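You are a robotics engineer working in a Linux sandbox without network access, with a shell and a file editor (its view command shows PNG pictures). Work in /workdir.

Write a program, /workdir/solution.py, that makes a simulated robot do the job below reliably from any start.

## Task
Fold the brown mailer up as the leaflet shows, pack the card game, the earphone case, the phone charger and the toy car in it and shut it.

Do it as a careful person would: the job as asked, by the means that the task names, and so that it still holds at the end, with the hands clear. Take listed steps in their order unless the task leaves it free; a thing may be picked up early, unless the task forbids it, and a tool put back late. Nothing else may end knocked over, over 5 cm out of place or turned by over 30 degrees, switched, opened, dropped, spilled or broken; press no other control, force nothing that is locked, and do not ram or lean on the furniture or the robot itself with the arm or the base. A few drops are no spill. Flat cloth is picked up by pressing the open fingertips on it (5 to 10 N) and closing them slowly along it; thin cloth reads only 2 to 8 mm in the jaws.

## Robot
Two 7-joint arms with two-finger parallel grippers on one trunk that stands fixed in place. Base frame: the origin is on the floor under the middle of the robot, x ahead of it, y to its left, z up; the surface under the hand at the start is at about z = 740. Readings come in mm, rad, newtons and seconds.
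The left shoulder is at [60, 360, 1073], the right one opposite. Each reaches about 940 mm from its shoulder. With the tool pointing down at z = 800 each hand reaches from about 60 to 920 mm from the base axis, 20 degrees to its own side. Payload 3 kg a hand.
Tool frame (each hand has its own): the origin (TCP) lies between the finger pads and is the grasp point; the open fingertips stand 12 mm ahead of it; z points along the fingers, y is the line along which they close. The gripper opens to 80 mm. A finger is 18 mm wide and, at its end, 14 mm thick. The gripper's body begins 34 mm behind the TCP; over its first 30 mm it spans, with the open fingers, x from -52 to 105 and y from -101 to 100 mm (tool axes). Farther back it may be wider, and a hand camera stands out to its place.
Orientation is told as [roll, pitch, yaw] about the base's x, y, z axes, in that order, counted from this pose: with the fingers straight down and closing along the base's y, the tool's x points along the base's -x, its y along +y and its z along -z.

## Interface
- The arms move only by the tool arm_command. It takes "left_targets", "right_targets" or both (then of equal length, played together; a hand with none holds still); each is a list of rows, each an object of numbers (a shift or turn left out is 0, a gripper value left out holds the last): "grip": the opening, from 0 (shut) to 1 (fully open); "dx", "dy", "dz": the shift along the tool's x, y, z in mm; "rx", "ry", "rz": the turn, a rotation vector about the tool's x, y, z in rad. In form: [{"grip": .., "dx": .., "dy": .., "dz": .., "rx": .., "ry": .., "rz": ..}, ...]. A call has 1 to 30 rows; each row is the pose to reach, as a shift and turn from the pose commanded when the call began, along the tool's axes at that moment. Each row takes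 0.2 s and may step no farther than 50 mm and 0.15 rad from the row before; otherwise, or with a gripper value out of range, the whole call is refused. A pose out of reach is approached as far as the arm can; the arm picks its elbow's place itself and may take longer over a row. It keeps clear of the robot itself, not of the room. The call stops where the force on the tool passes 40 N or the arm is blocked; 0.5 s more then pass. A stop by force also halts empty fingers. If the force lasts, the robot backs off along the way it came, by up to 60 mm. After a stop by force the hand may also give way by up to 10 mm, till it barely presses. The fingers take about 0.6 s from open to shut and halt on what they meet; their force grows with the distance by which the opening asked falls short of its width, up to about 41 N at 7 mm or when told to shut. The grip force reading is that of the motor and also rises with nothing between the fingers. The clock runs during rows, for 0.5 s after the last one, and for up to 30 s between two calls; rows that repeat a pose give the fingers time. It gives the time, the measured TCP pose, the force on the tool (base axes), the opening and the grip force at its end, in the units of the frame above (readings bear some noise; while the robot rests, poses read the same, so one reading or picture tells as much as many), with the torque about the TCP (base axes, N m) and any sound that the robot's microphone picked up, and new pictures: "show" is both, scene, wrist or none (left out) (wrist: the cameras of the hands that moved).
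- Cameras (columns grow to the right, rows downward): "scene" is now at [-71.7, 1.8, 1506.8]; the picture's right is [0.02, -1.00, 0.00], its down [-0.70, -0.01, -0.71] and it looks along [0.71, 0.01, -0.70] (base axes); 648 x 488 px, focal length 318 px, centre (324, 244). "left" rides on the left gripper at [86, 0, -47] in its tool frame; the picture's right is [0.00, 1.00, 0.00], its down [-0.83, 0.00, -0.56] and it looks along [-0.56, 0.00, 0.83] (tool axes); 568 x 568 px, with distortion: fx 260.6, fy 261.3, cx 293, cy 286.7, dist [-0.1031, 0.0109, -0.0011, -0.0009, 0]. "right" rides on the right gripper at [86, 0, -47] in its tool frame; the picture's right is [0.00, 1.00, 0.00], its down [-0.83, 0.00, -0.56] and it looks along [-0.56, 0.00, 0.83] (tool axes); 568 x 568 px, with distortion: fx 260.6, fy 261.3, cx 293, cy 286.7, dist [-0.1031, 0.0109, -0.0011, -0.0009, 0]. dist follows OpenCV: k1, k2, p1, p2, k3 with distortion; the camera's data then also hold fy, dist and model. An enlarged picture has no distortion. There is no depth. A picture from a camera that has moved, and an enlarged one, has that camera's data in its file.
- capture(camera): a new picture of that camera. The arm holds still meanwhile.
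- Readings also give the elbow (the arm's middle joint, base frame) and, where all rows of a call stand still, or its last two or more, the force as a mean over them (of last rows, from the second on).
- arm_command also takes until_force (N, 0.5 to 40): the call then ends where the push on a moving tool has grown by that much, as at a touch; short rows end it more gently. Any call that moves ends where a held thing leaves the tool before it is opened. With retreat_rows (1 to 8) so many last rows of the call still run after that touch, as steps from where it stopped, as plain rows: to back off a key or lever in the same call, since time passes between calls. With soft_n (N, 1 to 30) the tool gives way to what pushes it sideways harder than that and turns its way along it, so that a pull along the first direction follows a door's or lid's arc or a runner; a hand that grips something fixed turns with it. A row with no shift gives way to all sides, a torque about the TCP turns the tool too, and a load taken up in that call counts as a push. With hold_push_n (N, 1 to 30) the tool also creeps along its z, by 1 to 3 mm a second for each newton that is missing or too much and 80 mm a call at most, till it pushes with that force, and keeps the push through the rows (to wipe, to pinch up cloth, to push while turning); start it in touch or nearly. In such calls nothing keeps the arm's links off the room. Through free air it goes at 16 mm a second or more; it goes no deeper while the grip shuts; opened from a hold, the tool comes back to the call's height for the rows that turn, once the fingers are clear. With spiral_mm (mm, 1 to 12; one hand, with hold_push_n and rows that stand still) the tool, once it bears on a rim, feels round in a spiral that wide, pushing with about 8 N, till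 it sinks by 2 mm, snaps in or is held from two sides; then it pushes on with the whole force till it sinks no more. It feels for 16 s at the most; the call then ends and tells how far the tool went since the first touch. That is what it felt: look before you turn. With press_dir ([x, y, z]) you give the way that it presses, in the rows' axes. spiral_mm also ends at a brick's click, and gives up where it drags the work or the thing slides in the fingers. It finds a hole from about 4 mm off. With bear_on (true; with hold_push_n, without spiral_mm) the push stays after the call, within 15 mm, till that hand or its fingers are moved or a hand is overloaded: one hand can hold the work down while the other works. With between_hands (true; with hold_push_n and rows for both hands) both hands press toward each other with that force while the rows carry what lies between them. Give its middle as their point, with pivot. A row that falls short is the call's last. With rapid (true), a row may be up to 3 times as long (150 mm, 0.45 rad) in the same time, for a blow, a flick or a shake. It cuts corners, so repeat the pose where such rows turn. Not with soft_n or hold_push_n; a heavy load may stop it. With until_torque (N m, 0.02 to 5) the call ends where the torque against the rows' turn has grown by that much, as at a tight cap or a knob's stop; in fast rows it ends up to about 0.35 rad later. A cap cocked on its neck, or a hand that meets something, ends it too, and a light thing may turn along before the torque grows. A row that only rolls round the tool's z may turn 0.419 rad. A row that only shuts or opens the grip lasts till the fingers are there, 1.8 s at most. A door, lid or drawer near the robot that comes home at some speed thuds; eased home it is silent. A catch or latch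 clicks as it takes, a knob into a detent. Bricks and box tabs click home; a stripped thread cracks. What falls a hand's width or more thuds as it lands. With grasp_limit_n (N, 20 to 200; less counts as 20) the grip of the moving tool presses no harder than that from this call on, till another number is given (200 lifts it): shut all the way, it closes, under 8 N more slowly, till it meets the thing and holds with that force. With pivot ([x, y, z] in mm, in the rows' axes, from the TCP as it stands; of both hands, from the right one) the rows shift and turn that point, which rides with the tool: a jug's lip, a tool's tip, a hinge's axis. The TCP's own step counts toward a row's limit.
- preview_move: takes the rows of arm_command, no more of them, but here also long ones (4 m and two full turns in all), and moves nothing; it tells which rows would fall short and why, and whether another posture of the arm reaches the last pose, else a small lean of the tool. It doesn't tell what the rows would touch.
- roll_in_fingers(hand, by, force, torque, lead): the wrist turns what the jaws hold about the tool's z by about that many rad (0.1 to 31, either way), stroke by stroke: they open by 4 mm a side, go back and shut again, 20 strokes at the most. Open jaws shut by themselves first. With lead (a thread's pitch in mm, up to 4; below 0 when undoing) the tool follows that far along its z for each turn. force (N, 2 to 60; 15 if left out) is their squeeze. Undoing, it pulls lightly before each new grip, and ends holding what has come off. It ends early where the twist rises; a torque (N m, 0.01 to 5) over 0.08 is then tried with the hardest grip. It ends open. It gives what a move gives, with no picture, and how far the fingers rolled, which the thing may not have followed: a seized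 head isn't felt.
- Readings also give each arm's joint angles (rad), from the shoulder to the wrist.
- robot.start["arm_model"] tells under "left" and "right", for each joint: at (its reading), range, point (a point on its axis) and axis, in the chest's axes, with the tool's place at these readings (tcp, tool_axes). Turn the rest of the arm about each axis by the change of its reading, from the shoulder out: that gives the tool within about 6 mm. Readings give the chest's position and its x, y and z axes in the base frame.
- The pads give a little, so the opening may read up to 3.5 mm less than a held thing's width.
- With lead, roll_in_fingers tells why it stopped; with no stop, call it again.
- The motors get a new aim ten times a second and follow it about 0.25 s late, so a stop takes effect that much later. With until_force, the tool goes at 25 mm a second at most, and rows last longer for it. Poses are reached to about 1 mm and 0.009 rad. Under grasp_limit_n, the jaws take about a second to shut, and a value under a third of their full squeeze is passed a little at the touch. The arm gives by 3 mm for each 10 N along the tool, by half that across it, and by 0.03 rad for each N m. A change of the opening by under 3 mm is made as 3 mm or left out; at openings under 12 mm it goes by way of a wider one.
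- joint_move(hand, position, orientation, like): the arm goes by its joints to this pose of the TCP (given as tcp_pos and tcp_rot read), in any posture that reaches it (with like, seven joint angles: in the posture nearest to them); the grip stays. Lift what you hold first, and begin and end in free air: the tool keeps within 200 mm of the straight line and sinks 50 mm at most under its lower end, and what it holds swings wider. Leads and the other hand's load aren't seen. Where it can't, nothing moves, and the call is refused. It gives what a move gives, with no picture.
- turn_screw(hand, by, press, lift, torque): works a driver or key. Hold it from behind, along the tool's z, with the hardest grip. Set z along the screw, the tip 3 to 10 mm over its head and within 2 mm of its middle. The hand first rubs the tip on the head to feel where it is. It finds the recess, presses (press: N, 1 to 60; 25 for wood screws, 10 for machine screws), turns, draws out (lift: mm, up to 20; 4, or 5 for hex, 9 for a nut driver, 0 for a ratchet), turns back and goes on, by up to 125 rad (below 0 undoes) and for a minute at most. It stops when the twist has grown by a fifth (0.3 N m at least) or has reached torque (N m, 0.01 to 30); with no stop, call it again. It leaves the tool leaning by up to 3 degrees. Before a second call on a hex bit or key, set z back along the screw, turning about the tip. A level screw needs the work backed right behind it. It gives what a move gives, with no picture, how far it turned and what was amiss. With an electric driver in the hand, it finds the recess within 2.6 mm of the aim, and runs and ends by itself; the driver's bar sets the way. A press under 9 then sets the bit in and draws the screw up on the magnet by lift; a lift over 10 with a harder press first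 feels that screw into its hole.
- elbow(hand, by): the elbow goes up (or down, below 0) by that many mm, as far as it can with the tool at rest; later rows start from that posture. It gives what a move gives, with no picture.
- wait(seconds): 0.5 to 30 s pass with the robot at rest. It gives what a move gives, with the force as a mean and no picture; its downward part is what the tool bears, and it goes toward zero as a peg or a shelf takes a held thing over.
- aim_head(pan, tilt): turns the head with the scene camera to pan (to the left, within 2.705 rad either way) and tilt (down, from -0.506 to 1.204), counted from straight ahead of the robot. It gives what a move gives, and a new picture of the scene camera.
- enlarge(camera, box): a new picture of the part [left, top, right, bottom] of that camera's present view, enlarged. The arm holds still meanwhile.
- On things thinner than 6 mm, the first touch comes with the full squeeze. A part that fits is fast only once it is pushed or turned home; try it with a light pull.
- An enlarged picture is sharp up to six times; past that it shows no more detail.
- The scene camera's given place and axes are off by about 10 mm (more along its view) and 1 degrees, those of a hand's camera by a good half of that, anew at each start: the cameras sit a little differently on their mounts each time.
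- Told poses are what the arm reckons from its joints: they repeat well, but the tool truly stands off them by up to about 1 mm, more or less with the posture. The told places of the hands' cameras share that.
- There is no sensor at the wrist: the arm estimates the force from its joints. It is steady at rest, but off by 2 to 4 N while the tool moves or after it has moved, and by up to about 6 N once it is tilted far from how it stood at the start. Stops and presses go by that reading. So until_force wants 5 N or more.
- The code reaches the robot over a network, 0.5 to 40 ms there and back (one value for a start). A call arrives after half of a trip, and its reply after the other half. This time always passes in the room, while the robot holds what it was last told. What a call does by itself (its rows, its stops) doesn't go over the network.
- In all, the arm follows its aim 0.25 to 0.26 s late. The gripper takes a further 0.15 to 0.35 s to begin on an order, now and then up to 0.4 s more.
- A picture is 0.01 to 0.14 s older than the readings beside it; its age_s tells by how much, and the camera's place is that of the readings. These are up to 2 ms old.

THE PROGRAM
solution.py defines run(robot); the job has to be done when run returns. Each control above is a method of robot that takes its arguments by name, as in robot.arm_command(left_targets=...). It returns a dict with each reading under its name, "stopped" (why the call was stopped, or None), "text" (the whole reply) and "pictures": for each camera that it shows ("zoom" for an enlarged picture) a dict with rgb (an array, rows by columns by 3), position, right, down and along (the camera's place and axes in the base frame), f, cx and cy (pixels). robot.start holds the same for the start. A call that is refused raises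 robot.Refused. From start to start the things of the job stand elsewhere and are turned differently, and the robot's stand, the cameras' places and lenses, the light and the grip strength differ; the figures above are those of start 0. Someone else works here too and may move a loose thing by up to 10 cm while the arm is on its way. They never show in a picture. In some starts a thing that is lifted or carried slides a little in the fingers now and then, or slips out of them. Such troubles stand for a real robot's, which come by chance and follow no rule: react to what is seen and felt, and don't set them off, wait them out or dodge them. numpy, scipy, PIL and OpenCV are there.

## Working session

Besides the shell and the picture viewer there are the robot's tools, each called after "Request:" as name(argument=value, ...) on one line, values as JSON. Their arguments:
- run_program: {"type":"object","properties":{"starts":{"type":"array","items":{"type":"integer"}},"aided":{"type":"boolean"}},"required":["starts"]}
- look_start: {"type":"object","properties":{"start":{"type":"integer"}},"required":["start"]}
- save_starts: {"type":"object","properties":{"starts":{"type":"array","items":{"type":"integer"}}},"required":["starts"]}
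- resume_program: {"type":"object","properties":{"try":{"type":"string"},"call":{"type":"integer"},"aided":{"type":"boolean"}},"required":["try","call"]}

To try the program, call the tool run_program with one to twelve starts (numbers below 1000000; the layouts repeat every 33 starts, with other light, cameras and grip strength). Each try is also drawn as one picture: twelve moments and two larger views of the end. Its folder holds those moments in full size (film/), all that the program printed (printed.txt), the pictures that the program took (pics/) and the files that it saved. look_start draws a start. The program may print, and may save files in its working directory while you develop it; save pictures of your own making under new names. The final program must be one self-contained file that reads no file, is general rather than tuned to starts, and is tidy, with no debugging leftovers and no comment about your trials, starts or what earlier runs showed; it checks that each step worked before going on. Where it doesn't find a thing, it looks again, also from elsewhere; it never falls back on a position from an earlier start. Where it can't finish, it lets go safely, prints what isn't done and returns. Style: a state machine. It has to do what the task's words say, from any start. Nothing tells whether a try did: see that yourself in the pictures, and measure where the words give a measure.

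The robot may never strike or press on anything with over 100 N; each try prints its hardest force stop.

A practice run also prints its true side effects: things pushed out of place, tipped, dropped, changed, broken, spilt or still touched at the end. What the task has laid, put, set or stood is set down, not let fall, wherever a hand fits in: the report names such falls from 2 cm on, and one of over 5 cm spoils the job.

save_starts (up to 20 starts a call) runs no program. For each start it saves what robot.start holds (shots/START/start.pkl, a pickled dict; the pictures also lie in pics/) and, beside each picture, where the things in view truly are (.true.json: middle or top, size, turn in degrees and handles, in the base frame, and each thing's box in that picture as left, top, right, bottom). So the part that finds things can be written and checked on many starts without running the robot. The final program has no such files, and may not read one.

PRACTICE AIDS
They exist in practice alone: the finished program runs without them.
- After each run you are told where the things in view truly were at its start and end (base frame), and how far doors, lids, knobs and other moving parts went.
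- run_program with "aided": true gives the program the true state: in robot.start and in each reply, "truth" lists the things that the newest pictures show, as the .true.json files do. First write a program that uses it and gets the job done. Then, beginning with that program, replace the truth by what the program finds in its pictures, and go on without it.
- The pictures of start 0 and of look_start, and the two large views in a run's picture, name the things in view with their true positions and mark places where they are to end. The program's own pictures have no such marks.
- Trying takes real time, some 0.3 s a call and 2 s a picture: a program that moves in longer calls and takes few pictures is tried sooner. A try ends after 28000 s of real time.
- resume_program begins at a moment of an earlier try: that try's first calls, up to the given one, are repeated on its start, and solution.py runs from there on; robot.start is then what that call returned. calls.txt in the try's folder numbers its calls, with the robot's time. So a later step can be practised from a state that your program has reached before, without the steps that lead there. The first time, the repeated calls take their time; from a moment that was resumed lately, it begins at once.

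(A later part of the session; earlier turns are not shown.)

```bash
cd /workdir && cat src/d_moves.py; cat n1.py; ls src
```

```text
# ---------------------------------------------------------------- front and back wall
# A crease springs back by about half, so every flap is bent well past the angle at which it is to stay.
# These two folds are made with the blank's left part over the table's edge, where a finger gets under it.

def front_push(angle):
    """Shut fingers under the front wall's edge, and from 60 degrees on against its outer face."""
    c, s = cos_sin(angle)
    lean = np.interp(angle, (100, 170), (30, 18))
    axes = tool(90, np.interp(angle, (40, 80), (-8, 0)), -lean)
    if angle <= 60:
        return pose((-70, -48.5 - 58 * c - 1.5 * s, -12.4 + 58 * s - 1.5 * c), axes, 0, FAR_EDGE)
    r = np.interp(angle, (60, 120, 180), (42, 46, 47))
    rise = max(0, 18 * cos_sin(angle + lean - 180)[1])
    return pose((-70, -56.5 - r * c - 1.5 * s, 1.5 + r * s - 1.5 * c + rise), axes, 0, FAR_EDGE)


def fold_front(arms, most=147):
    def hold(z):
        return pose((52, 21, z), tool(270, 0, 26), 50, CAMERA_EDGE)

    def finger(y, z):
        return pose((-70, y, z), tool(90, -8, -30), 0, FAR_EDGE)

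    arms.move({LEFT: [hold(90), hold(45), hold(9), hold(5), hold(-5)],
               RIGHT: [finger(-130, 100), finger(-128, 55), finger(-126, 10), finger(-122, -8), finger(-112, -21)]},
              step=(40, 40, 40, 16, 6))
    angles = (0, 10, 20, 30, 40, 50, 60, 75, 90, 105, 120, 135, most)
    arms.move({RIGHT: [finger(-106.5, -21)] + [front_push(angle) for angle in angles]}, step=12)
    arms.wait(6)
    arms.move({RIGHT: [front_push(angle) for angle in (140, 120, 100, 80)] + [finger(-110, 75)]}, step=20)
    arms.move({LEFT: [hold(20), shifted(hold(80), y=90)], RIGHT: [finger(-112, 85), finger(-150, 130)]}, step=(10, 40))


def back_finger(y, z, lean, x=-62):
    return pose((x, y, z), tool(270, np.interp(x, (-60, -30), (-9, 0)), lean), 0, FAR_EDGE)


def back_push(angle, x=-62, lean=None):
    """Shut fingers under the back wall's top crease, and from 40 degrees on against its outer face."""
    c, s = cos_sin(angle)
    lean = lean or np.interp(angle, (0, 20, 45, 90), (45, 55, 62, 55))
    if angle <= 40:
        return back_finger(49.5 + 58 * c + 1.5 * s, -5.5 + 58 * s - 1.5 * c, lean, x)
    r = np.interp(angle, (40, 90, 150), (47, 45, 47))
    return back_finger(56.5 + r * c + 1.5 * s, 1.5 + r * s - 1.5 * c, lean, x)


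def fold_back(arms, most=165):
    """The left hand lifts the lid by its far end, slides down it to the back wall and pushes that over."""
    def hold(y, z, lean=24):
        return pose((45, y, z), tool(90, 0, -lean), 50, CAMERA_EDGE)

    arms.move({RIGHT: [hold(-40, 95), hold(5, 80), hold(-5, 30), hold(-18, 9), hold(-18, 5), hold(-18, -6)],
               LEFT: [back_finger(y, z, 30) for y, z in ((270, 120), (290, 75), (290, 45), (289, 10), (285, -8), (275, -21))]},
              step=(40, 40, 40, 40, 16, 6))
    arms.move({LEFT: [back_finger(*row) for row in (
        (268, -21, 30), (266, 5, 30), (260, 45, 30), (244, 88, 40), (220, 125, 52), (185, 150, 60),
        (155, 110, 60), (132, 60, 58), (120, 20, 52), (116, -5, 48))]}, step=25)
    arms.move({LEFT: [back_finger(107, -5, 48)] + [back_push(angle) for angle in (10, 20, 30, 40, 52, 65, 80)]}, step=14)
    arms.move({LEFT: [back_push(*row) for row in ((92, -60, 49), (105, -50, 42), (118, -30, 39), (128, -6, 38), (136, -8, 37))],
               RIGHT: [hold(-18, -6, lean) for lean in (25, 26, 27, 28, 29)]}, step=12)
    arms.move({LEFT: [back_push(angle, -8, 36) for angle in (138, 141, 144, 146)],
               RIGHT: [hold(*row) for row in ((-16, 10, 29), (-10, 30, 30), (-8, 55, 32), (-4, 80, 35), (0, 88, 36),
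                                              (-50, 80, 36), (-120, 80, 36), (-190, 110, 25))]},
              step=(14, 14, 14, 14, 14, 40, 40, 40))
    arms.move({LEFT: [back_push(angle, -8, lean) for angle, lean in ((148, 31), (154, 25), (160, 20), (most, 16))]}, step=8)
    arms.wait(12)
    arms.move({LEFT: [back_push(angle, -8, lean) for angle, lean in ((155, 22), (140, 30), (120, 37), (100, 38), (80, 38))]
               + [back_finger(115, 40, 38, -8), back_finger(215, 70, 38, -8)]}, step=25)


# ---------------------------------------------------------------- holding and carrying the box

def on_front_wall(side, angle=90.0, above=0.0, gap=0):
    """Jaws astride the front wall near one end. The left hand keeps clear of the finished left wall."""
    c, s = cos_sin(angle)
    x, r = (69 if side == RIGHT else 57) + 0.55 * above, 41 + above
    return sided(side, (x, -56.5 - r * c, 1.5 + r * s), 180, 31, angle - 90, gap)


def take_box(arms, side, angle=90.0):
    way = [on_front_wall(side, angle, above, 36) for above in (90, 50, 0)]
    arms.move({side: way + [on_front_wall(side, angle)] * 3 + [on_front_wall(side)]}, step=(40, 40, 20, 10, 10, 10, 10))


def leave_box(arms, side):
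    wide = arms.here(side, 30)
    arms.move({side: [wide, wide, shifted(wide, x=side * 30, z=60)]}, step=25)


def carry_box(arms, side, route):
    """Takes the held box along a route of places, just off the table."""
    grip = arms.here(side, 0)
    way = [to_frame(from_frame(grip, place), arms.place) for place in route]
    arms.move({side: [shifted(p, z=6) for p in way] + way[-1:] * 2}, step=[12] + [30] * (len(way) - 1) + [10, 10])
    arms.place = route[-1]


# ---------------------------------------------------------------- ears and side walls

def front_ear_push(side, angle, clear=0.0):
    c, s = cos_sin(angle)
    r, d = np.interp(angle, (0, 40, 150), (44, 39, 38)), np.interp(angle, (0, 90, 165), (14, 13, 12)) + clear
    yaw, out = (np.interp(angle, (0, 120), values) for values in ((150, 138), (20, 8)))
    return sided(side, (90 + r * c + d * s, -56.5 + r * s - d * c, 32), yaw, out, 0, 0)


def back_ear_push(side, angle, clear=0.0):
    c, s = cos_sin(angle)
    d, r, z, yaw, out, back = (np.interp(angle, (15, 60, 140), values) for values in (
        (19, 14, 10), (44, 39, 38), (28, 33, 34), (180, 152, 110), (34, 26, 7), (-22, -12, -13)))
    return sided(side, (90 + r * c + (d + clear) * s, 60 - r * s + (d + clear) * c, z), yaw, out, back, 0)


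def fold_ears(arms, side):
    """Pushes both ears round onto their walls, then pinches the back one and draws the back wall in with it."""
    def pinch(y, z, gap):
        return sided(side, (91, y, z), 90, 0, -5, gap)

    arms.move({side: [sided(side, (150, -90, 100), 150, 20, 0, 0), front_ear_push(side, 0, 18)]})
    arms.move({side: [front_ear_push(side, angle) for angle in (0, 20, 40, 60, 80, 100, 120, 140, 155, 166)]}, step=14)
    arms.move({side: [shifted(front_ear_push(side, 155, 2), z=45), sided(side, (150, 10, 85), 165, 30, -10, 0),
                      sided(side, (180, 75, 50), 180, 34, -22), sided(side, (168, 104, 32), 180, 34, -22),
                      back_ear_push(side, -25, 6)]}, step=30)
    arms.move({side: [back_ear_push(side, angle) for angle in (-20, 0, 20, 40, 60, 80, 100, 120, 140, 155, 170, 180)]}, step=14)
    arms.move({side: [shifted(back_ear_push(side, 165, 2), z=45), pinch(25, 88, 44), pinch(25, 88, 44), pinch(36, 40, 44)]
               + [pinch(36, 40, 0)] * 4}, step=25)
    arms.move({side: [swung(pinch(36, 40, 0), vec(0, 56.5, 1.5), x=angle) for angle in (6, 12, 16, 20)]}, until_force=12)
    wide = arms.here(side, 30)
    arms.move({side: [wide, wide, wide, shifted(wide, z=70)]}, step=25)


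def on_inner_wall(wall, folds, r):
    """The point (x, z) of the inner wall's outer face, r from its crease, given the wall's and the two top folds' angles."""
    return (vec(93.3, 1.5) + 58 * cos_sin(wall) + 7 * cos_sin(wall + folds / 2)
            + r * cos_sin(wall + folds) + 1.5 * cos_sin(wall + folds - 90))


def side_finger(side, at, lean, gap, corner):
    """The inner finger at a point (x, z): its pad for corner 0, its back for corner 14."""
    return sided(side, (at[0], -5, at[1]), 90, lean, -7, gap, (0, gap / 2 + corner, 12))


def roll_side(arms, side):
    """The holding hand tips the box so that a finger gets under the side's end. That finger rolls it up and over."""
    grip = arms.here(-side, 0)

    def tipped(angle):
        return swung(grip, vec(-93 * side, 0, 0), y=-angle * side)

    def finger(*at):
        return side_finger(side, at, 22, 0, 14)

    arms.move({side: [finger(232, 90), finger(232, 40), finger(228, 22), finger(219, 15), finger(207, 15)],
               -side: [grip, tipped(6.5)]}, step=(40, 40, 12, 12, 12))
    way = [finger(207, 22)] + [finger(*on_inner_wall(*angles, 57) - (5, 9)) for angles in ((16, 13), (24, 20))]
    way += [side_finger(side, on_inner_wall(wall, folds, r), lean, gap, corner) for wall, folds, r, lean, gap, corner in (
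        (34, 28, 47, 25, 10, 14), (45, 36, 47, 25, 25, 14), (58, 48, 47, 25, 40, 14), (70, 60, 47, 25, 55, 14),
        (82, 72, 46, 25, 62, 12), (90, 85, 45, 25, 62, 6), (90, 100, 44, 22, 60, 0))]
    arms.move({side: way, -side: [tipped(5), grip]}, step=12)
    way = []
    for folds, lean in ((115, 14), (130, 5), (145, -4), (158, -10)):
        at = on_inner_wall(90, folds, 42)
        way.append(side_finger(side, at, lean, (98.5 - at[0]) / cos_sin(lean)[0] + 1, 0))
    way += [sided(side, (x, -5, 25), 90, lean, -7, gap) for x, lean, gap in (
        (88, -7, 19), (89, -4, 14), (90.5, -1, 9), (90.5, 0, 4), (90.5, 0, 4), (90.5, 0, 4))]
    arms.move({side: way}, step=[8] * 4 + [3] * 6)


def latch_side(arms, side, reach=115):
    """The inner finger pushes the inner wall out and down till its tabs meet their slots."""
    def jaws(x, z):
        return sided(side, (x, -28, z), 90, 0, 0, 30)

    arms.move({side: [arms.here(side, 30), jaws(92, 27), jaws(reach, 27), jaws(reach, 20), jaws(reach, 10), jaws(reach, 10),
                      jaws(95, 12), jaws(89.8, 27)]}, step=(10, 20, 5, 3, 3, 3, 6, 10))


def leave_side(arms, side):
    arms.move({side: [sided(side, (89.8, -20, 100), 90, 0, 0, 30)]})


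# ---------------------------------------------------------------- packing

Item = namedtuple("Item", "name length width height grip_depth x floor")
ITEMS = (Item("card game", 68, 45, 17, 10, -34, 3), Item("earphone case", 58, 44, 20, 12, 33, 3),
         Item("toy car", 70, 30, 19, 15, -34, 20), Item("phone charger", 46, 36, 20, 15, 33, 23))


def in_box(item, above, gap=None):
    """The held item over its place. For the lower layer the hand leans so that it clears the side wall."""
    lean = -6 * np.sign(item.x) if item.floor < 10 else 0
    return pose((item.x, 2, item.floor + item.height / 2 + above), tool(90, lean), gap,
                (0, 0, 12 - item.grip_depth + item.height / 2))


# ---------------------------------------------------------------- wings, tuck flap and lid
# The lid's slope is 0 when it is shut and 90 when it stands upright.

LID_HINGE = vec(0, 56.5, 59.4)


def rising(slope):
    c, s = cos_sin(slope)
    return vec(0, -c, s)


def with_lid(p, slope):
    """A pose that is given for the upright lid, taken along to another slope."""
    return swung(p, LID_HINGE, x=90 - slope)


def wing_fork(side, angle, slope, gap, r=31, up=70):
    astride = sided(side, LID_HINGE + (82 + r, 0, up), 180, 25, 0, gap)
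    return with_lid(swung(astride, LID_HINGE + (82 * side, 0, 0), z=-side * angle), slope)


def wing_edge(angle):
    """Where a wing's free edge is: its x, and how far in front of the lid."""
    c, s = cos_sin(angle)
    return vec(82 + 49 * c + 1.5 * s, 49 * s - 1.5 * c)


def wing_push(side, angle, slope, clear=0.0):
    x, ahead = wing_edge(angle)
    at = LID_HINGE + (x + clear, 0, 0) + 72 * rising(slope) + ahead * rising(slope - 90)
    return sided(side, at, 180, 35, np.interp(slope, (35, 110), (-20, 15)), 0, FAR_EDGE)


def wing_jaws(side, x, ahead, gap, slope, out=69, up=70):
    """Jaws across the lid's side edge, told by the front pad's upper corner."""
    return with_lid(sided(side, LID_HINGE + (x, -ahead, up), 180, out, 0, gap, (-9, gap / 2, 12)), slope)


def fold_wings(arms, slope=110.0):
    """Both hands bend the wings in, clamp them flat on the lid and stand the lid upright."""
    def both(make, rows, step):
        arms.move({side: [make(side, *row) for row in rows] for side in HAND}, step=step)

    def on_edge(side, angle, out, clear=0.0):
        return wing_jaws(side, *wing_edge(angle) + (clear, -10), 54, slope, out)

    def clamp(side, slope, up):
        return opened(wing_jaws(side, 52, 4.5, 6, slope, up=up), 0)

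    both(wing_fork, [(0, slope, 50, 85, 85), (0, slope, 50)], (40, 25))
    both(wing_fork, [(angle, slope, 6) for angle in (0, 0, 0, 0, 7, 14, 21, 28, 35, 42, 49, 55)], 40)
    slope -= 3
    both(wing_fork, [(42, slope, 6), (30, slope, 20), (22, slope, 36), (15, slope, 36, 80, 75)], 20)
    both(wing_push, [(20, slope, 25)] * 3 + [(20, slope, 8)], 20)
    both(wing_push, [(angle, slope - angle / 45) for angle in (22, 35, 48, 60, 72, 88)], 9)
    slope -= 2
    both(wing_push, [(70, slope), (50, slope), (42, slope, 18)], 12)
    both(on_edge, [(42, 50, 22), (42, 60, 18), (42, 60, 18), (42, 60, 6), (45, 61), (60, 63), (75, 66), (90, 69)],
         [12] * 4 + [9] * 4)
    both(wing_jaws, [(*row, slope) for row in ((74, 39, 54), (67, 38, 44), (59, 35, 38), (54, 28, 30), (52, 19, 21), (52, 10, 12))], 5)
    both(clamp, [(slope, 70)] * 4 + [(upright, 68.5) for upright in np.linspace(slope, 90, 5)], 5)
    arms.wait(3)


def leave_wing(arms, side):
    way = [wing_jaws(side, *row, 90) for row in ((52, 12, 20), (55, 24, 36), (62, 35, 48), (75, 38, 50), (105, 38, 50))]
    arms.move({side: way + [wing_jaws(side, 140, 38, 50, 90, 50, 85)]}, step=(6, 6, 6, 10, 20, 30))


def across_lid(lean, out=24):
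    return turn(x=-lean) @ tool(180, out)


def on_tuck(angle, slope, r):
    return LID_HINGE + 110 * rising(slope) + r * rising(slope - angle) + 1.5 * rising(slope - angle + 90)


def tuck_push(angle, slope, lean, r, corner):
    """The front finger on the tuck flap: its pad for corner 0, its back for corner 14."""
    return pose(on_tuck(angle, slope, r), across_lid(lean), 38, (9, 19 + corner, 12))


def straddle(angle, slope, lean):
    """Jaws over the lid's front crease, with one fingertip on the tuck flap and one on the lid."""
    normal = rising(slope + 90)
    rear = on_tuck(angle, slope, 0) - LID_HINGE + 38 * rising(180 + lean)
    return tuck_push(angle, slope, lean, (1.5 - rear @ normal) / (rising(slope - angle) @ normal), 0)


def lid_push(slope, r, lean, gap, above=0.0):
    return pose(LID_HINGE + r * rising(slope) + (1.5 + above) * rising(slope + 90), across_lid(lean), gap, (9, -gap / 2, 12))


def backstop(y, z):
    return pose((0, y, z), tool(270, 0, 28), 70, FAR_EDGE)


def fold_tuck(arms):
    """The right hand leaves its wing and bends the tuck flap over, while the left one holds the lid."""
    leave_wing(arms, RIGHT)
    first = tuck_push(0, 90, 5, 43, 14)
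    arms.move({RIGHT: [pose((140, 80, 215), across_lid(5, 40), 38), pose((80, 105, 235), across_lid(5), 38),
                       shifted(first, y=14, z=22), shifted(first, y=10)]}, step=(40, 40, 30, 15))
    way = [tuck_push(angle, 90, *row) for angle, *row in (
        (0, 5, 43, 14), (15, 7, 43, 14), (30, 9, 44, 14), (45, 11, 45, 14), (60, 13, 46, 14), (76, 15, 47, 14), (95, 17, 37, 0))]
    arms.move({RIGHT: way + [straddle(108, 90, 18), straddle(112, 90, 18)]}, step=7)
    leave_wing(arms, LEFT)


def lower_lid(arms):
    """The right hand takes the lid down and leads the tuck flap in; the left one keeps the box from sliding."""
    arms.move({RIGHT: [straddle(112, *row) for row in ((82, 13), (74, 7), (66, 1), (58, -6), (50, -13), (44, -19))]}, step=8)
    arms.move({LEFT: [pose((-170, 110, 150), tool(350, -25, 15), 70), pose((-110, 150, 120), tool(310, -10, 25), 70),
                      backstop(130, 80), backstop(75, 46), backstop(58, 46)]}, step=(40, 40, 40, 25, 8))
    way = [straddle(*row) for row in ((116, 40, -22), (120, 35, -24), (122, 30, -24), (121, 26, -24), (117, 22, -24))]
    way += [lid_push(slope, r, -24, gap) for slope, r, gap in ((20, 73, 46), (17, 72, 56), (13, 71, 64), (8, 70, 64))]
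    arms.move({RIGHT: way + [lid_push(0, 69, -20, 64), lid_push(0, 69, -20, 64, -5)]}, step=[5] * 10 + [3])
    arms.move({RIGHT: [lid_push(0, 69, -20, 64, above) for above in (10, 90)],
               LEFT: [backstop(75, 55), backstop(115, 110)]}, step=(8, 30))

"""new-style choreography in the stand-in"""
import sys,sur,numpy as np
exec(''.join(open(f'/workdir/src/{n}.py').read() for n in ('a_geometry','c_arms','d_moves')))
np.set_printoptions(precision=1,suppress=True,linewidth=200)
def see(s,a,tag,**kw):
    q=s.truth(); d=into_frame(vec(q['x'],q['y']),a.place)
    print('%-8s t%.0f d(%.0f %.0f) yaw%.0f tilt%.0f'%(tag,s.d.time,*d,q['yaw'],q['tilt']),' '.join('%s=%.0f'%kv for kv,fx in zip(q['ang'].items(),s.fixed) if abs(kv[1])>2.5 and not fx),'| pk %.0f %.0f'%tuple(s.peak.values()),*['%s:%.0f'%(k.replace('left','L').replace('right','R'),v) for k,v in s.touch.items()],*(() if s.fixed.any() else s.latched),flush=True)
    s.touch={}; s.peak={h:0 for h in s.peak}; s.snap(tag,**kw)
def locate(s,a): q=s.truth(); a.place=vec(q['x'],q['y'],q['yaw']); return q['ang']
def ready(side): return sided(side,(150,-20,190),180,5,0,80)
def endphase(x=560,y=120,w=-90,**kw):
    at=lambda a,z,k:(*onto_table([(a,0)],(x,y,w))[0],740+z,w+k)
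    it={'card game':at(-34,11.6,0),'toy car':at(-34,29.8,90),'earphone case':at(33,13.1,90),'phone charger':at(33,33.2,90)}
    kw.setdefault('erect',dict(lid=-21,Lw=3)); s=sur.Sim(pose=(x,y,w),items=it,**kw); a=Arms(s); A=locate(s,a); s.view=dict(az=-25,el=18,dist=480,at=(0,10,100))
    a.move({k:[ready(k)] for k in HAND}); fold_wings(a,90-A['lid']); see(s,a,'wings'); fold_tuck(a); see(s,a,'tuck'); lower_lid(a); see(s,a,'shut'); return s
def folding():
    s=sur.Sim(pose=(456,150,2),edge=420); a=Arms(s); locate(s,a)
    a.move({LEFT:[pose((0,200,200),tool(270))],RIGHT:[pose((0,-200,200),tool(90))]})
    fold_front(a); see(s,a,'F'); locate(s,a); fold_back(a); see(s,a,'B'); A=locate(s,a)
    a.move({LEFT:[pose((0,280,220),tool(270))]}); take_box(a,RIGHT,A['F']); see(s,a,'take'); carry_box(a,RIGHT,np.linspace(a.place,(560,120,-90),10)); see(s,a,'carried'); locate(s,a)
    for side in (LEFT,RIGHT):
        a.move({side:[ready(side)]}); fold_ears(a,side); see(s,a,'ears'); roll_side(a,side); see(s,a,'roll'); latch_side(a,side); leave_side(a,side); see(s,a,'latch')
        leave_box(a,-side); a.move({-side:[ready(-side)]}); A=locate(s,a)
        if side==LEFT: take_box(a,LEFT,A['F']); see(s,a,'swap')
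    return s
if __name__=='__main__':
    s=folding() if sys.argv[1]=='f' else endphase(muf=1.1,mup=1.1)
    s.film(4,'/workdir/pics/m%s.png'%sys.argv[1])
a_geometry.py
b_vision.py
c_arms.py
d_moves.py
```

```bash
cd /workdir && cat lib.py; cat mk.sh; sed -n 1,400p cho.py | grep -n "def pack_item" -A45; cat exp/e23.py
```

```text
import numpy as np, cv2
from scipy.spatial.transform import Rotation as Rot
np.set_printoptions(precision=1,suppress=True,linewidth=200)
R0=np.diag([-1.,1,-1])
D=np.pi/180
def rpy2R(r): return Rot.from_euler('xyz',r).as_matrix()@R0
def R2rpy(R): return Rot.from_matrix(R@R0).as_euler('xyz')
def rv(v): return Rot.from_rotvec(v).as_matrix()
def Rz(a): return rv([0,0,a*D])
def Rx(a): return rv([a*D,0,0])
def Ry(a): return rv([0,a*D,0])
def V(*a): return np.array(a,float)
def logR(R): return Rot.from_matrix(R).as_rotvec()
HANDS=('left','right')
SH={'left outer wall':'Lo','left wall top':'Lt','left inner wall':'Li','right outer wall':'Ro','right wall top':'Rt','right inner wall':'Ri',
 'front wall':'F','back wall':'B','lid':'lid','tuck flap':'tuck','left front ear':'LFe','right front ear':'RFe','left back ear':'LBe','right back ear':'RBe','left lid wing':'Lw','right lid wing':'Rw'}
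class Bot:
    def __init__(s,robot):
        s.r=robot; s.last=robot.start; s.p={}; s.R={}; s.g={}
        for h in HANDS: s.sync(h); s.g[h]=None
        s.o=V(0,0,740); s.M=np.eye(3); s.ang={}; s.n=0; s.heard=[]
    def sync(s,h):
        s.p[h]=np.array(s.last[h+'_tcp_pos'],float); s.R[h]=rpy2R(s.last[h+'_tcp_rot'])
    def frame(s,x,y,yaw): s.o=V(x,y,740); s.M=Rz(yaw)
    def W(s,tip,R,off=(0,0,12)):
        """pose of tcp in base, for tool point off at tip (mailer frame)"""
        Rw=s.M@R
        return s.o+s.M@np.array(tip,float)-Rw@np.array(off,float),Rw
    def tip(s,h,off=(0,0,12)):
        p=np.array(s.last[h+'_tcp_pos']); R=rpy2R(s.last[h+'_tcp_rot'])
        return s.M.T@(p+R@np.array(off,float)-s.o)
    def F(s,h): return s.M.T@np.array(s.last[h+'_wrist_force'])
    def dense(s,h,way,step,turn):
        out=[]; p,R=s.p[h],s.R[h]; cnt=[]
        for w in way:
            d=np.linalg.norm(w[0]-p); a=np.linalg.norm(logR(R.T@w[1]))
            cnt.append(int(max(np.ceil(d/step-1e-6),np.ceil(a/turn-1e-6),1))); p,R=w[0],w[1]
        return cnt
    def run(s,ways,step=40,turn=.13,say=True,tag='',**kw):
        cn=[s.dense(h,w,step,turn) for h,w in ways.items()]
        cnt=np.max(cn,0); seq={}
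        for h,way in ways.items():
            p,R=s.p[h],s.R[h]; seq[h]=[]
            for w,n in zip(way,cnt):
                r=logR(R.T@w[1])
                for i in range(1,n+1):
                    seq[h].append((p+(w[0]-p)*i/n,R@rv(r*i/n),w[2] if len(w)>2 else None))
                p,R=w[0],w[1]
        N=int(sum(cnt)); k=0
        while k<N:
            m=min(30,N-k)
            for h in ways:
                for j in range(m):
                    if np.linalg.norm(logR(s.R[h].T@seq[h][k+j][1]))>2.9: m=j; break
            args={}
            for h in ways:
                rows=[]
                for p,R,g in seq[h][k:k+m]:
                    row=dict(zip(('dx','dy','dz','rx','ry','rz'),map(float,np.r_[s.R[h].T@(p-s.p[h]),logR(s.R[h].T@R)])))
                    if g is not None: row['grip']=float(np.clip(g/80,0,1)); s.g[h]=g
                    rows.append(row)
                args[h+'_targets']=rows
            s.last=r=s.r.arm_command(**args,**kw); k+=m
            bad=r['stopped'] is not None
            for h in ways:
                s.p[h],s.R[h]=seq[h][k-1][:2]
                e=np.linalg.norm(np.array(r[h+'_tcp_pos'])-s.p[h]); ea=np.linalg.norm(logR(s.R[h].T@rpy2R(r[h+'_tcp_rot'])))
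                if bad or e>22 or ea>.1 or 'hold_push_n' in kw or 'soft_n' in kw:
                    if not bad and 'hold_push_n' not in kw and 'soft_n' not in kw: print('   OFF',h,round(e,1),round(ea,3))
                    s.sync(h)
            extra=[l for l in r['text'].split('\n') if l and not l.startswith(('left_','right_','time:','chest ','head ','left joints allow','right joints allow'))]
            extra=[l.replace('the commanded pose now lies on the row\'s line, as far along as the tool got','').replace('the force on the tool changed by as much as was asked','touch')[:200] for l in extra]
            if extra: print('   TXT',extra)
            s.heard+=[l for l in extra if l.startswith('heard') and 'click' in l]
            if bad and 'left the tool' in r['stopped']+r['text']:
                import re
                row=k-m+int(re.search(r'stopped in row (\d+)',r['text']).group(1)); i=int(np.searchsorted(np.cumsum(cnt),max(row-1,1)))
                return s.run({h:w[i:] for h,w in ways.items()},step=np.resize(step,len(cnt))[i:],turn=turn,say=say,**kw)
            if bad: break
        if say: print(tag,'t=%.0f'%r['time'],*[f"{h[0]} tip{s.tip(h)} F{s.F(h)} g{r[h+'_finger_gap']}" for h in ways])
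        return r
    def go(s,h,*way,**kw): return s.run({h:way},**kw)
    def to(s,h,tip,R,g=None,off=(0,0,12),**kw): return s.run({h:[s.W(tip,R,off)+(g,)]},**kw)
    def wait(s,t): s.last=s.r.wait(seconds=t)
    def truth(s,r,say=True,tag=''):
        a={}; pose=None
        for t in r.get('truth',[]):
            n=t['name']
            if n=='brown mailer': pose=t
            if n[13:] in SH: a[SH[n[13:]]]=t['now']
        s.ang.update(a); s.things={t['name']:t for t in r.get('truth',[])}
        if pose: s.pose=pose
        if say: print('  TRUTH',tag,(pose['centre'],pose['yaw'],pose['tilt']) if pose else None,' '.join(f'{k}={a[k]:.0f}' for k in SH.values() if k in a))
        return a
    def look(s,tag='',size=200,reframe=False,cam='scene',at=(0,40,40)):
        if cam=='scene':
            if not hasattr(s,'sc'): s.sc=s.r.capture(camera='scene')['pictures']['scene']
            c=s.sc; d=s.o+s.M@np.array(at,float)-c['position']; z=d@c['along']
            u=c['cx']+c['f']*(d@c['right'])/z; v=c['cy']+c['f']*(d@c['down'])/z
            r=s.r.enlarge(camera='scene',box=[int(u-size/2),int(v-size*.375),int(u+size/2),int(v+size*.375)])
        else: r=s.r.capture(camera=cam)
        a=s.truth(r,tag=tag)
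        if reframe: s.frame(s.pose['centre'][0],s.pose['centre'][1],s.pose['yaw'])
        return a
def T(yaw=0,lx=0,ly=0):
    """tool orientation in the mailer frame: yaw 0 = camera toward -x, closing along y; lean: body leans toward +x by lx, +y by ly (deg)"""
    return rv([-ly*D,lx*D,0])@Rz(yaw)@R0
def _move(s,step=40,turn=.13,**kw):
    ways={h:[(s.o+s.M@w[0],s.M@w[1],w[2]) for w in kw.pop(h)] for h in ('left','right') if h in kw}
    n=max(map(len,ways.values()))
    ways={h:w+[w[-1]]*(n-len(w)) for h,w in ways.items()}
    r=s.run(ways,step=step,turn=turn,say=False,**kw)
    if r['stopped'] and 'until_force' not in kw and getattr(s,'strict',True): s.see('STOP'); raise Halt()
    return r
def _dense(s,h,way,step,turn):
    st=np.resize(step,len(way)) if np.ndim(step) else [step]*len(way); p,R=s.p[h],s.R[h]; cnt=[]
    for w,t in zip(way,st):
        cnt.append(int(max(np.ceil(np.linalg.norm(w[0]-p)/t-1e-6),np.ceil(np.linalg.norm(logR(R.T@w[1]))/turn-1e-6),1))); p,R=w[0],w[1]
    return cnt
def _see(s,tag,size=180,**kw):
    print(tag,'t=%.0f'%s.last['time'],*[f"{h[0]}{s.tip(h).round()} F{s.F(h).round()} g{s.last[h+'_finger_gap']:.0f}" for h in HANDS])
    if getattr(s,'joints',0): print('    ',*[f"{h[0]} q{np.array(s.last[h+'_joint angles']).round(1)} el{np.array(s.last[h+'_elbow']).round()}" for h in HANDS])
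    s.look('',size=size)
def _locate(s):
    s.look('locate',reframe=True)
Bot.here=lambda s,h,g=None:(s.M.T@(s.p[h]-s.o),s.M.T@s.R[h],g)
class Halt(Exception): pass
Bot.move=_move; Bot.dense=_dense; Bot.see=_see; Bot.locate=_locate
def run(robot):
    b=Bot(robot)
    try: main(b,robot)
    except Halt: print('halted')
def _was(s,**poses):
    for h,p in poses.items(): s.p[h],s.R[h]=s.o+s.M@p[0],s.M@p[1]; s.g[h]=p[2]
Bot.was=_was
#!/bin/sh
cd /workdir; cat lib.py cho.py exp/$1.py > solution.py; date
169:def pack_item(b,at,yaw,width,height,depth,x,floor):
170-    """at, yaw: the item's place and long axis in the mailer frame"""
171-    R=T((yaw%180),0,0); z=5+height-depth; over=P((*at,110),R,width+26); via=lambda g:P((max(at[0]*.6,120),-25,115),T(90),g)
172-    b.move(right=[over]); b.snap('right')
173-    b.move(right=[P((*at,z+22),R),P((*at,z),R)],step=[30,8])
174-    b.move(right=[P((*at,z),R,0)],grasp_limit_n=25); b.see('gripped')
175-    lean=-6*np.sign(x) if floor<10 else 0
176-    put=lambda d,g=None:P((x,2,floor+height/2+d),T(90,lean,0),g,(0,0,12-depth+height/2))
177-    b.move(right=[P((*at,z+15),R),gap(over,None),via(None),put(85)],step=[8,30,35,35]); b.snap('right')
178-    b.move(right=[put(14)],step=25)
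179-    b.move(right=[put(-1)],step=5,until_force=7); b.see('put')
180-    here=b.here('right',width+8)
181-    b.move(right=[here,here,drawn(here,25),put(90),via(80)],step=[10,10,12,30,40]); b.see('packed')
def _snap(s,*hs):
    for h in hs:
        r=s.r.capture(camera=h); s.truth(r,tag='cam '+h)
Bot.snap=_snap
def items(b):
    for n in ('card game','earphone case','toy car','phone charger'):
        t=b.things.get(n)
        if t: print('   ',n,(b.M.T@(np.array(t['centre'])-b.o)).round(1),t['yaw'],t['tilt'])
def main(b,robot):
    b.frame(562,119,-90); b.joints=1
    b.move(left=[ready(-1)],right=[ready(1)]); b.snap('left','right'); b.locate()
    b.move(left=[M(-1,(240,-20,190),180,5,0,80)])
    for name,width,height,depth,x,floor in PACK:
        b.truth(robot.capture(camera='scene')); t=b.things.get(name)
        if t is None: b.snap('right'); t=b.things[name]
        w=t['yaw']+(90 if name=='card game' else 0); c=np.array(t['centre'],float)
        if name=='phone charger': c[:2]-=9*cs(w)
        pack_item(b,(b.M.T@(c-b.o))[:2],w-np.arctan2(b.M[1,0],b.M[0,0])/D,width,height,depth,x,floor); items(b)
    b.move(left=[ready(-1)],right=[ready(1)],grasp_limit_n=200); b.snap('left','right'); items(b); b.locate()
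    b.move(left=[M(-1,(200,50,180),180,25,10,50)],right=[M(1,(200,50,180),180,25,10,50)])
    fold_wings(b,90-b.ang.get('lid',-21)); b.snap('left','right'); b.locate()
    fold_tuck(b)
    b.move(left=[ready(-1)],right=[ready(1)]); b.snap('left','right'); b.wait(3); b.see('end')
```

```bash
cd /workdir && cat vt.py v1.py ik.py plan.py t6.py; ls exp runs; grep -n "def drag" -A40 cho.py exp/*.py | head -150
```

```text
"""helpers for offline vision tests"""
import json,pickle,time,sys,glob
exec(open('/workdir/src/a_geometry.py').read()+open('/workdir/src/b_vision.py').read())
np.set_printoptions(precision=2,suppress=True,linewidth=200)
def loadpic(f):
    c=json.load(open(f.replace('.png','.json'))); c['rgb']=cv2.imread(f)[:,:,::-1].copy(); return c
def newmounts(): return {c:np.zeros(6) for c in ('left','right','scene')}
def grid(x0,x1,y0,y1,n=30): return np.array([(x,y,740.) for x in np.linspace(x0,x1,n) for y in np.linspace(y0,y1,n)])
def truth(s):
    th={}
    for cam in ('left','right','scene'):
        for t in json.load(open(f'/workdir/shots/{s}/pics/000_{cam}.true.json'))['things']: th[t['name']]=t
    return th
def overlay(view,shape,state,reach=3,k=1.5,crop=None):
    h,w=view.rgb.shape[:2]; X,Y=np.meshgrid(np.arange(0,w,1/k),np.arange(0,h,1/k)); sp=np.stack([X,Y],-1)-view.centre
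    im=np.ascontiguousarray(np.clip(view.colours(sp)*1.3,0,255).astype(np.uint8)[...,::-1])
    n,s,nm=silhouette(shape,state,view); o,f=find_edges(view,s,nm,reach)
    for p,ff,oo in zip(s,f,o): cv2.circle(im,tuple(np.int32((p+view.centre)*k*16)),16,(0,255,0) if ff and abs(oo)<1.5 else (0,0,255),-1,shift=4)
    return im
def sheet(ims,cols,out='/workdir/pics/m.png'):
    h=max(i.shape[0] for i in ims); w=max(i.shape[1] for i in ims); W=np.zeros((h*((len(ims)+cols-1)//cols),w*cols,3),np.uint8)
    for k,i in enumerate(ims): W[k//cols*h:k//cols*h+i.shape[0],k%cols*w:k%cols*w+i.shape[1]]=i
    cv2.imwrite(out,W)
from vt import *
EDGE=[563,440,413,420,420,443,463,523,477,497,477,427,423,483,410,443,437,437,380,410]
for s in range(20):
    st=pickle.load(open(f'shots/{s}/start.pkl','rb')); th=truth(s); M=newmounts(); t=time.process_time()
    vs={c:View(c,p,M).balance(grid(560,900,-250,600)) for c,p in st['pictures'].items()}
    pl,sc=search(MAILER,{},vs['scene'],is_brown,(400,900,-200,600),range(0,360,6),5); t1=time.process_time()
    F=fit(MAILER,put_at({},pl),[vs['scene']],dict(x=20,y=20,yaw=8),(6,4,3)); t2=time.process_time()
    m=th['brown mailer']; tr=vec(*m['centre'][:2],m['yaw'])
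    tp,ts=search(TRAY,{},vs['scene'],is_brown,(450,950,-500,150),range(0,180,6),5); T=th.get('lost property tray')
    e=find_table_edge(vs['scene'],pl[0]); t3=time.process_time()
    print(s,m['centre'][2],pl-tr,'%.2f'%sc,place_of(F.state)-tr,'%.2f'%F.share,'| tray',tp,'%.2f'%ts,T and (T['centre'],T['yaw']%180),'| edge',np.array(e),EDGE[s],'| %.2f %.2f %.2f'%(t1-t,t2-t1,t3-t2))
import numpy as np,pickle
from scipy.spatial.transform import Rotation as Rot
AM=pickle.load(open('/workdir/shots/0/start.pkl','rb'))['arm_model']
CH=np.array([0,0,1073.])
def rot(ax,a):
    a=np.asarray(a,float); return Rot.from_rotvec(a.reshape(-1,1)*ax).as_matrix().reshape(a.shape+(3,3))
class Arm:
    def __init__(s,h):
        m=AM[h]; at=np.array(m['at']); s.lim=np.array(m['range']); P=np.array(m['point']); A=np.array(m['axis']); A/=np.linalg.norm(A,axis=1)[:,None]
        tcp=np.array(m['tcp']); Rt=np.array(m['tool_axes']).T
        for i in range(7):
            R=rot(A[i],-at[i]); c=P[i].copy()
            P[i+1:]=(P[i+1:]-c)@R.T+c; A[i+1:]=A[i+1:]@R.T; tcp=R@(tcp-c)+c; Rt=R@Rt
        s.P=P+CH; s.A=A; s.tcp=tcp+CH; u,_,v=np.linalg.svd(Rt); s.Rt=u@v
    def fk(s,q):
        R=np.eye(3); t=np.zeros(3); pts=[]; axs=[]
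        for i in range(7):
            pts.append(R@s.P[i]+t); axs.append(R@s.A[i]); Ri=rot(s.A[i],q[i]); t=t+R@(s.P[i]-Ri@s.P[i]); R=R@Ri
        return R@s.tcp+t,R@s.Rt,np.array(pts),np.array(axs)
    def jac(s,q):
        p,R,pts,ax=s.fk(q); return p,R,np.vstack([np.cross(ax,p-pts).T/300,ax.T]),pts
    def track(s,q,p,R,it=6,home=None,gain=.0):
        for _ in range(it):
            p0,R0,J,pts=s.jac(q); e=np.r_[(p-p0)/300,Rot.from_matrix(R@R0.T).as_rotvec()]
            if np.abs(e).max()<3e-4 and _>0: break
            mar=np.minimum(q-s.lim[:,0],s.lim[:,1]-q); w=np.clip(mar/.35,.02,1)
            Jw=J*w; Ji=w[:,None]*(Jw.T@np.linalg.inv(Jw@Jw.T+1e-4*np.eye(6)))
            push=np.where(q-s.lim[:,0]<s.lim[:,1]-q,1,-1)*np.clip(1-mar/.4,0,1)*.1
            if home is not None: push=push+gain*(home-q)
            dq=Ji@e+(np.eye(7)-np.linalg.pinv(J)@J)@push; dq*=min(1,.25/np.abs(dq).max()) if np.abs(dq).max()>0 else 1
            q=np.clip(q+dq,s.lim[:,0],s.lim[:,1])
        p0,R0,pts,_=s.fk(q); return q,np.linalg.norm(p-p0),Rot.from_matrix(R@R0.T).magnitude(),pts
    def solve(s,p,R,n=72):
        """all postures, sampled over joint 7: rows q, and elbow points"""
        q7=np.linspace(*s.lim[6],n); A,P=s.A,s.P; S=P[0]; W0=P[4]
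        G=R@s.Rt.T; t=p-G@s.tcp; R7=rot(A[6],-q7); R6=G@R7
        W=(R7@(W0-P[6])+P[6])@G.T+t; d=np.linalg.norm(W-S,axis=1)
        a=S-P[3]; b=W0-P[3]; la,lb=np.linalg.norm(a),np.linalg.norm(b); c=(la*la+lb*lb-d*d)/(2*la*lb); ok=abs(c)<1
        a0=np.arctan2(np.cross(b,a)@A[3],a@b)%(2*np.pi); q4=a0-np.arccos(np.clip(c,-1,1))
        R4=rot(A[3],q4); v=np.einsum('nji,j->ni',R4,a)-b; v/=np.linalg.norm(v,axis=1)[:,None]
        u=np.einsum('nji,nj->ni',R6,S-W)/d[:,None]
        al=v@A[4]; be=u@A[5]; g2=1-al*al-be*be; ok&=g2>0; out=[]
        ang=lambda ax,x,y:np.arctan2(np.cross(x,y)@ax,(x*y).sum(1)-(x@ax)*(y@ax))
        for sg in (1,-1):
            z=al[:,None]*A[4]+be[:,None]*A[5]+sg*np.sqrt(np.clip(g2,0,1))[:,None]*np.cross(A[4],A[5])
            q6=ang(A[5],u,z); q5=ang(A[4],z,v); q6=(q6+1.5)%(2*np.pi)-1.5
            R3=R6@rot(A[5],-q6)@rot(A[4],-q5)@R4.transpose(0,2,1)
            z3=R3@A[2]; E=S+R3@(P[3]-S)
            for s2 in (1,-1):
                q2=s2*np.arccos(np.clip(z3@A[2],-1,1)); R2=rot(A[1],q2); q1=ang(A[0],R2@A[2],z3)
                q3=ang(A[2],np.tile(A[1],(n,1)),(R2.transpose(0,2,1)@rot(A[0],-q1)@R3)@A[1])
                out.append(np.c_[q1,q2,q3,q4,q5,q6,q7,E][ok])
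        out=np.vstack(out); return out[:,:7],out[:,7:]
    def margin(s,p,R):
        q,E=s.solve(p,R)
        if not len(q): return -1,None
        m=np.minimum(q-s.lim[:,0],s.lim[:,1]-q); m[:,3]=np.minimum(q[:,3]-.62,m[:,3]*2); m=m.min(1)
        side=np.sign(s.P[0,1]); nat=(abs(q[:,4])<1.9)&(abs(q[:,2])<1.9)&(E[:,2]>1060)&(side*E[:,1]>100)
        m=np.where(nat,m,-.9); k=m.argmax(); return m[k],q[k]
ARM={h:Arm(h) for h in ('left','right')}
if __name__=='__main__':
    np.set_printoptions(precision=2,suppress=True,linewidth=200)
    for h,a in ARM.items():
        print(a.P,a.A,a.tcp,a.Rt); q=np.array([.5,.4,-.2,2.4,1.2,.5,-2.3]); p,R,pts,_=a.fk(q); print(p,pts[3])
        Q,E=a.solve(p,R); k=np.abs(Q-q).sum(1).argmin(); print(Q[k],E[k],a.fk(Q[k])[0],a.margin(p,R))
import json,sys; from cho import *; from ik import *
import cho
EDGE=[563,440,413,420,420,443,463,523,477,497,477,427,423,483,410,443,437,437,380,410]
LAY=[]
for s in range(20):
    th={}
    for cam in ('left','right','scene'):
        for t in json.load(open(f'/workdir/shots/{s}/pics/000_{cam}.true.json'))['things']: th[t['name']]=t
    it=[th[n] for n in ('card game','earphone case','phone charger','toy car')]
    LAY.append(dict(edge=EDGE[s],tray=np.mean([t['centre'][:2] for t in it],0),tyaw=it[0]['yaw']+2,items=it,m=(*th['brown mailer']['centre'][:2],th['brown mailer']['yaw'])))
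def tray_dist(L,pts):
    q=np.abs((pts[...,:2]-L['tray'])@Rz(L['tyaw'])[:2,:2])-[90,112.5]
    return np.linalg.norm(np.maximum(q,0),axis=-1)+np.minimum(q.max(-1),0)
class Rec:
    def __init__(s): s.w={'left':[],'right':[]}; s.heard=[1]
    def move(s,step=0,turn=0,until_force=0,**k):
        for h in k: s.w[h]+=k[h]
    def see(s,*a,**k): pass
    wait=locate=see
    def here(s,h,g=None): return s.w[h][-1][:2]+(g,)
def rec(f):
    r=Rec(); f(r); return r.w
HP=np.array([(x,y,z) for x in (-21,21) for y,z in ((94,-34),(101,-45),(100,-90),(-94,-34),(-101,-45),(-100,-90),(50,-34),(-50,-34))]+[(x,y,12) for x in (-9,9) for y in (-14,14)]+[(x,y,z) for x,z in ((90,-47),(113,-60)) for y in (-21,21)]+[(-53,y,-45) for y in (-16,16)],float)
def low_points(w,zmax=32):
    P=np.vstack([p+HP@R.T for h in w for p,R,g in w[h]]); return P[P[:,2]<zmax]
def thin(ws,d=18,a=.2):
    out=[]
    for p,R,g in ws:
        if all(np.linalg.norm(p-p2)>d or np.arccos(min(1,(np.trace(R@R2.T)-1)/2))>a for p2,R2 in out): out.append((p,R))
    return out
def reach(w,x,y,yaw,full=False):
    Mw=Rz(yaw); res={}
    for h in w:
        if w[h]:
            m=[ARM[h].margin(V(x,y,740)+Mw@p,Mw@R)[0] for p,R in thin(w[h],40,.3)]; res[h]=min(m)
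            if full: print(h,np.round(m,1))
    return res
def side(s,x):
    def f(b): g=take(b,s,x); fold_ears(b,s); fold_side(b,s,g)
    return f
PH={'F':rec(fold_front),'B':rec(fold_back),'take':rec(lambda b:take(b,-1,68)),'L':rec(side(-1,68)),'R':rec(side(1,58)),'W':rec(fold_wings),'T':rec(fold_tuck)}
if __name__=='__main__':
    for i,L in enumerate(LAY):
        yy=np.arange(-100,520,10); out=[]
        for ph,x,yaw,extra in (('F',L['edge']+36,2,[(218,58),(218,-58),(143,-115),(90,-115)]),('B',L['edge']+36,2,[]),('L',L['edge']+65,-90,[(218,58),(218,-58),(218,0),(143,-60),(143,60)]),('R',L['edge']+65,-90,[]),('R',L['edge']+90,-120,[(218,58),(218,-58),(218,0)]),('R',L['edge']+110,-135,[(218,58),(218,-58),(218,0)]),('W',L['edge']+65,-90,[(95,58),(95,-58)])):
            P=np.vstack([low_points(PH[ph])[:,:2]]+[np.array(extra).reshape(-1,2)])@Rz(yaw)[:2,:2].T
            bad=[y for y in yy if tray_dist(L,P+[x,y]).min()<12]; y=max(bad)+10 if bad else -100
            y=max(y,40); r=reach(PH[ph],x,y,yaw); out.append(f"{ph}{yaw} y={y} "+'/'.join('%.1f'%v for v in r.values()))
        print(i,L['edge'],L['tray'].round(),' | '.join(out))
from plan import *
def f(b): b.move(left=[ready(-1)],right=[ready(1)])
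for n,w in (('ready',rec(f)),('W',PH['W']),('T',PH['T'])): print(n); reach(w,562,119,-90,True)
exp:
e1.py
e10.py
e11.py
e12.py
e13.py
e14.py
e15.py
e16.py
e17.py
e18.py
e19.py
e2.py
e20.py
e21.py
e22.py
e23.py
e24.py
e25.py
e3.py
e4.py
e5.py
e6.py
e7.py
e8.py
e9.py

runs:
002_start0
003_start0
004_start1
005_start1
006_start1
007_start1
008_start1
009_start1
010_start1
011_start1
012_start1
013_start3
014_start3
015_start3
016_start3
017_start3
018_start3
019_start3
020_start3
021_start3
022_start3
023_start3
024_start3
025_start3
026_start3
027_start3
028_start3
029_start3
030_start3
031_start3
032_start3
033_start3
034_start3
035_start3
036_start3
exp/e13.py:1:def drag(b,x,y,w,step=14):
exp/e13.py-2-    x0,y0,w0=b.pose['centre'][0],b.pose['centre'][1],b.pose['yaw']
exp/e13.py-3-    a=(90-(w0+w)/2)*D; u=V(np.cos(a),np.sin(a),0)*122
exp/e13.py-4-    def at(f,z):
exp/e13.py-5-        o=V(x0+(x-x0)*f,y0+(y-y0)*f,740+z); M=Rz(w0+(w-w0)*f); out={}
exp/e13.py-6-        for h,s in (('left',1),('right',-1)):
exp/e13.py-7-            R=T(0,0,20*s); out[h]=(o+s*M@u-R@V(0,14*s,12),R,0)
exp/e13.py-8-        return out
exp/e13.py-9-    def go(l,**kw): b.run({h:[p[h] for p in l] for h in HANDS},**kw)
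exp/e13.py-10-    go([at(0,70),at(0,9)],say=False,step=48)
exp/e13.py-11-    go([at(0,0)],step=5)
exp/e13.py-12-    go([at(f,0) for f in np.linspace(0,1,9)[1:]],step=step)
exp/e13.py-13-    go([at(1,30)],step=20,say=False)
exp/e13.py-14-    b.look('drag',size=260,reframe=True)
exp/e13.py-15-def run(robot):
exp/e13.py-16-    b=Bot(robot); b.truth(robot.start,say=False); b.frame(*b.pose['centre'][:2],3.3)
exp/e13.py-17-    drag(b,524,150,90)
exp/e13.py-18-    P,H='left','right'
exp/e13.py-19-    b.run({H:[b.W((-60,30,60),T(-90))+(30,)],P:[b.W((60,200,60),T(-90))]})
exp/e13.py-20-    b.to(H,(-60,40,-2),T(-90),step=20)
exp/e13.py-21-    for a in (20,40,60,80):
exp/e13.py-22-        b.to(P,(60,114.4+90*np.cos(a*D),-90*np.sin(a*D)+3),T(-90,0,a*.5),step=15)
exp/e13.py-23-        b.look(a,size=300)
exp/e13.py-24-        if b.last['stopped']: break
exp/e13.py-25-    b.go(P,b.W((60,190,-50),T(-90,0,20)),b.W((60,220,40),T(-90)))
exp/e13.py-26-    b.look('rel',size=300)
--
exp/e14.py:1:def drag(b,x,y,w,step=14):
exp/e14.py-2-    x0,y0,w0=b.pose['centre'][0],b.pose['centre'][1],b.pose['yaw']
exp/e14.py-3-    a=(90-(w0+w)/2)*D; u=V(np.cos(a),np.sin(a),0)*125+0
exp/e14.py-4-    if abs(np.sin(a))>.9: u=u*.85
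exp/e14.py-5-    def at(f,z):
exp/e14.py-6-        o=V(x0+(x-x0)*f,y0+(y-y0)*f,740+z); M=Rz(w0+(w-w0)*f); out={}
exp/e14.py-7-        for h,s in (('left',1),('right',-1)):
exp/e14.py-8-            R=T(0,0,20*s); out[h]=(o+M@(s*u+V(20,25,0))-R@V(0,14*s,12),R,0)
exp/e14.py-9-        return out
exp/e14.py-10-    def go(l,**kw): b.run({h:[p[h] for p in l] for h in HANDS},**kw)
exp/e14.py-11-    go([at(0,50),at(0,9)],say=False,step=48)
exp/e14.py-12-    go([at(0,.5)],step=5,say=False)
exp/e14.py-13-    go([at(f,.5) for f in np.linspace(0,1,5)[1:]],step=step)
exp/e14.py-14-    go([at(1,30)],step=20,say=False)
exp/e14.py-15-    b.look('drag',size=260,reframe=True)
exp/e14.py-16-def run(robot):
exp/e14.py-17-    b=Bot(robot); b.truth(robot.start,say=False); b.frame(*b.pose['centre'][:2],3.3)
exp/e14.py-18-    for k in range(3):
exp/e14.py-19-        drag(b,451,150,0)
exp/e14.py-20-        if abs(b.pose['centre'][0]-451)<5 and abs(b.pose['yaw'])<3: break
exp/e14.py-21-    P,H='right','left'; x=-57; off=(9,0,12)
exp/e14.py-22-    def c(th,press=0):
exp/e14.py-23-        t=th*D; lam=min(30,180-th); R=T(270,0,-lam); e=14
exp/e14.py-24-        if th<=60: y,z=-56.5-58*np.cos(t)-1.5*np.sin(t)+e*.5,1.5+58*np.sin(t)-1.5*np.cos(t)-e*.866
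exp/e14.py-25-        else: r=44+(th-60)/20; y,z=-56.5-r*np.cos(t)-1.5*np.sin(t),1.5+r*np.sin(t)-1.5*np.cos(t)+max(0,th-120)/20
exp/e14.py-26-        return b.W((x,y,z-press),R,off)
exp/e14.py-27-    R=T(270,0,-30); Rh=T(270,0,20)
exp/e14.py-28-    b.run({H:[b.W((30,40,40),Rh)+(70,),b.W((30,40,14),Rh)],P:[b.W((x,-125,50),R,off),b.W((x,-122,10),R,off)]},say=False)
exp/e14.py-29-    b.run({H:[b.W((30,40,-1),Rh)],P:[b.W((x,-119,-15),R,off)]},step=7)
exp/e14.py-30-    b.go(P,b.W((x,-108,-15),R,off),*[c(a) for a in range(0,121,10)],step=12)
exp/e14.py-31-    b.look(120)
exp/e14.py-32-    b.go(H,b.W((30,44,25),Rh),b.W((30,160,70),Rh),step=25)
exp/e14.py-33-    for w in (0,5,15):
exp/e14.py-34-        b.go(P,*[c(a) for a in (130,140,150,160,168,174,180)],c(180,5),step=8)
exp/e14.py-35-        if w: b.wait(w)
exp/e14.py-36-        b.look(180)
exp/e14.py-37-        b.go(P,*[c(a) for a in (175,160,140,120,100,80)],say=False)
exp/e14.py-38-        b.look('rel',reframe=True)
exp/e14.py-39-        b.go(P,*[c(a) for a in (95,110,120)],say=False)
```

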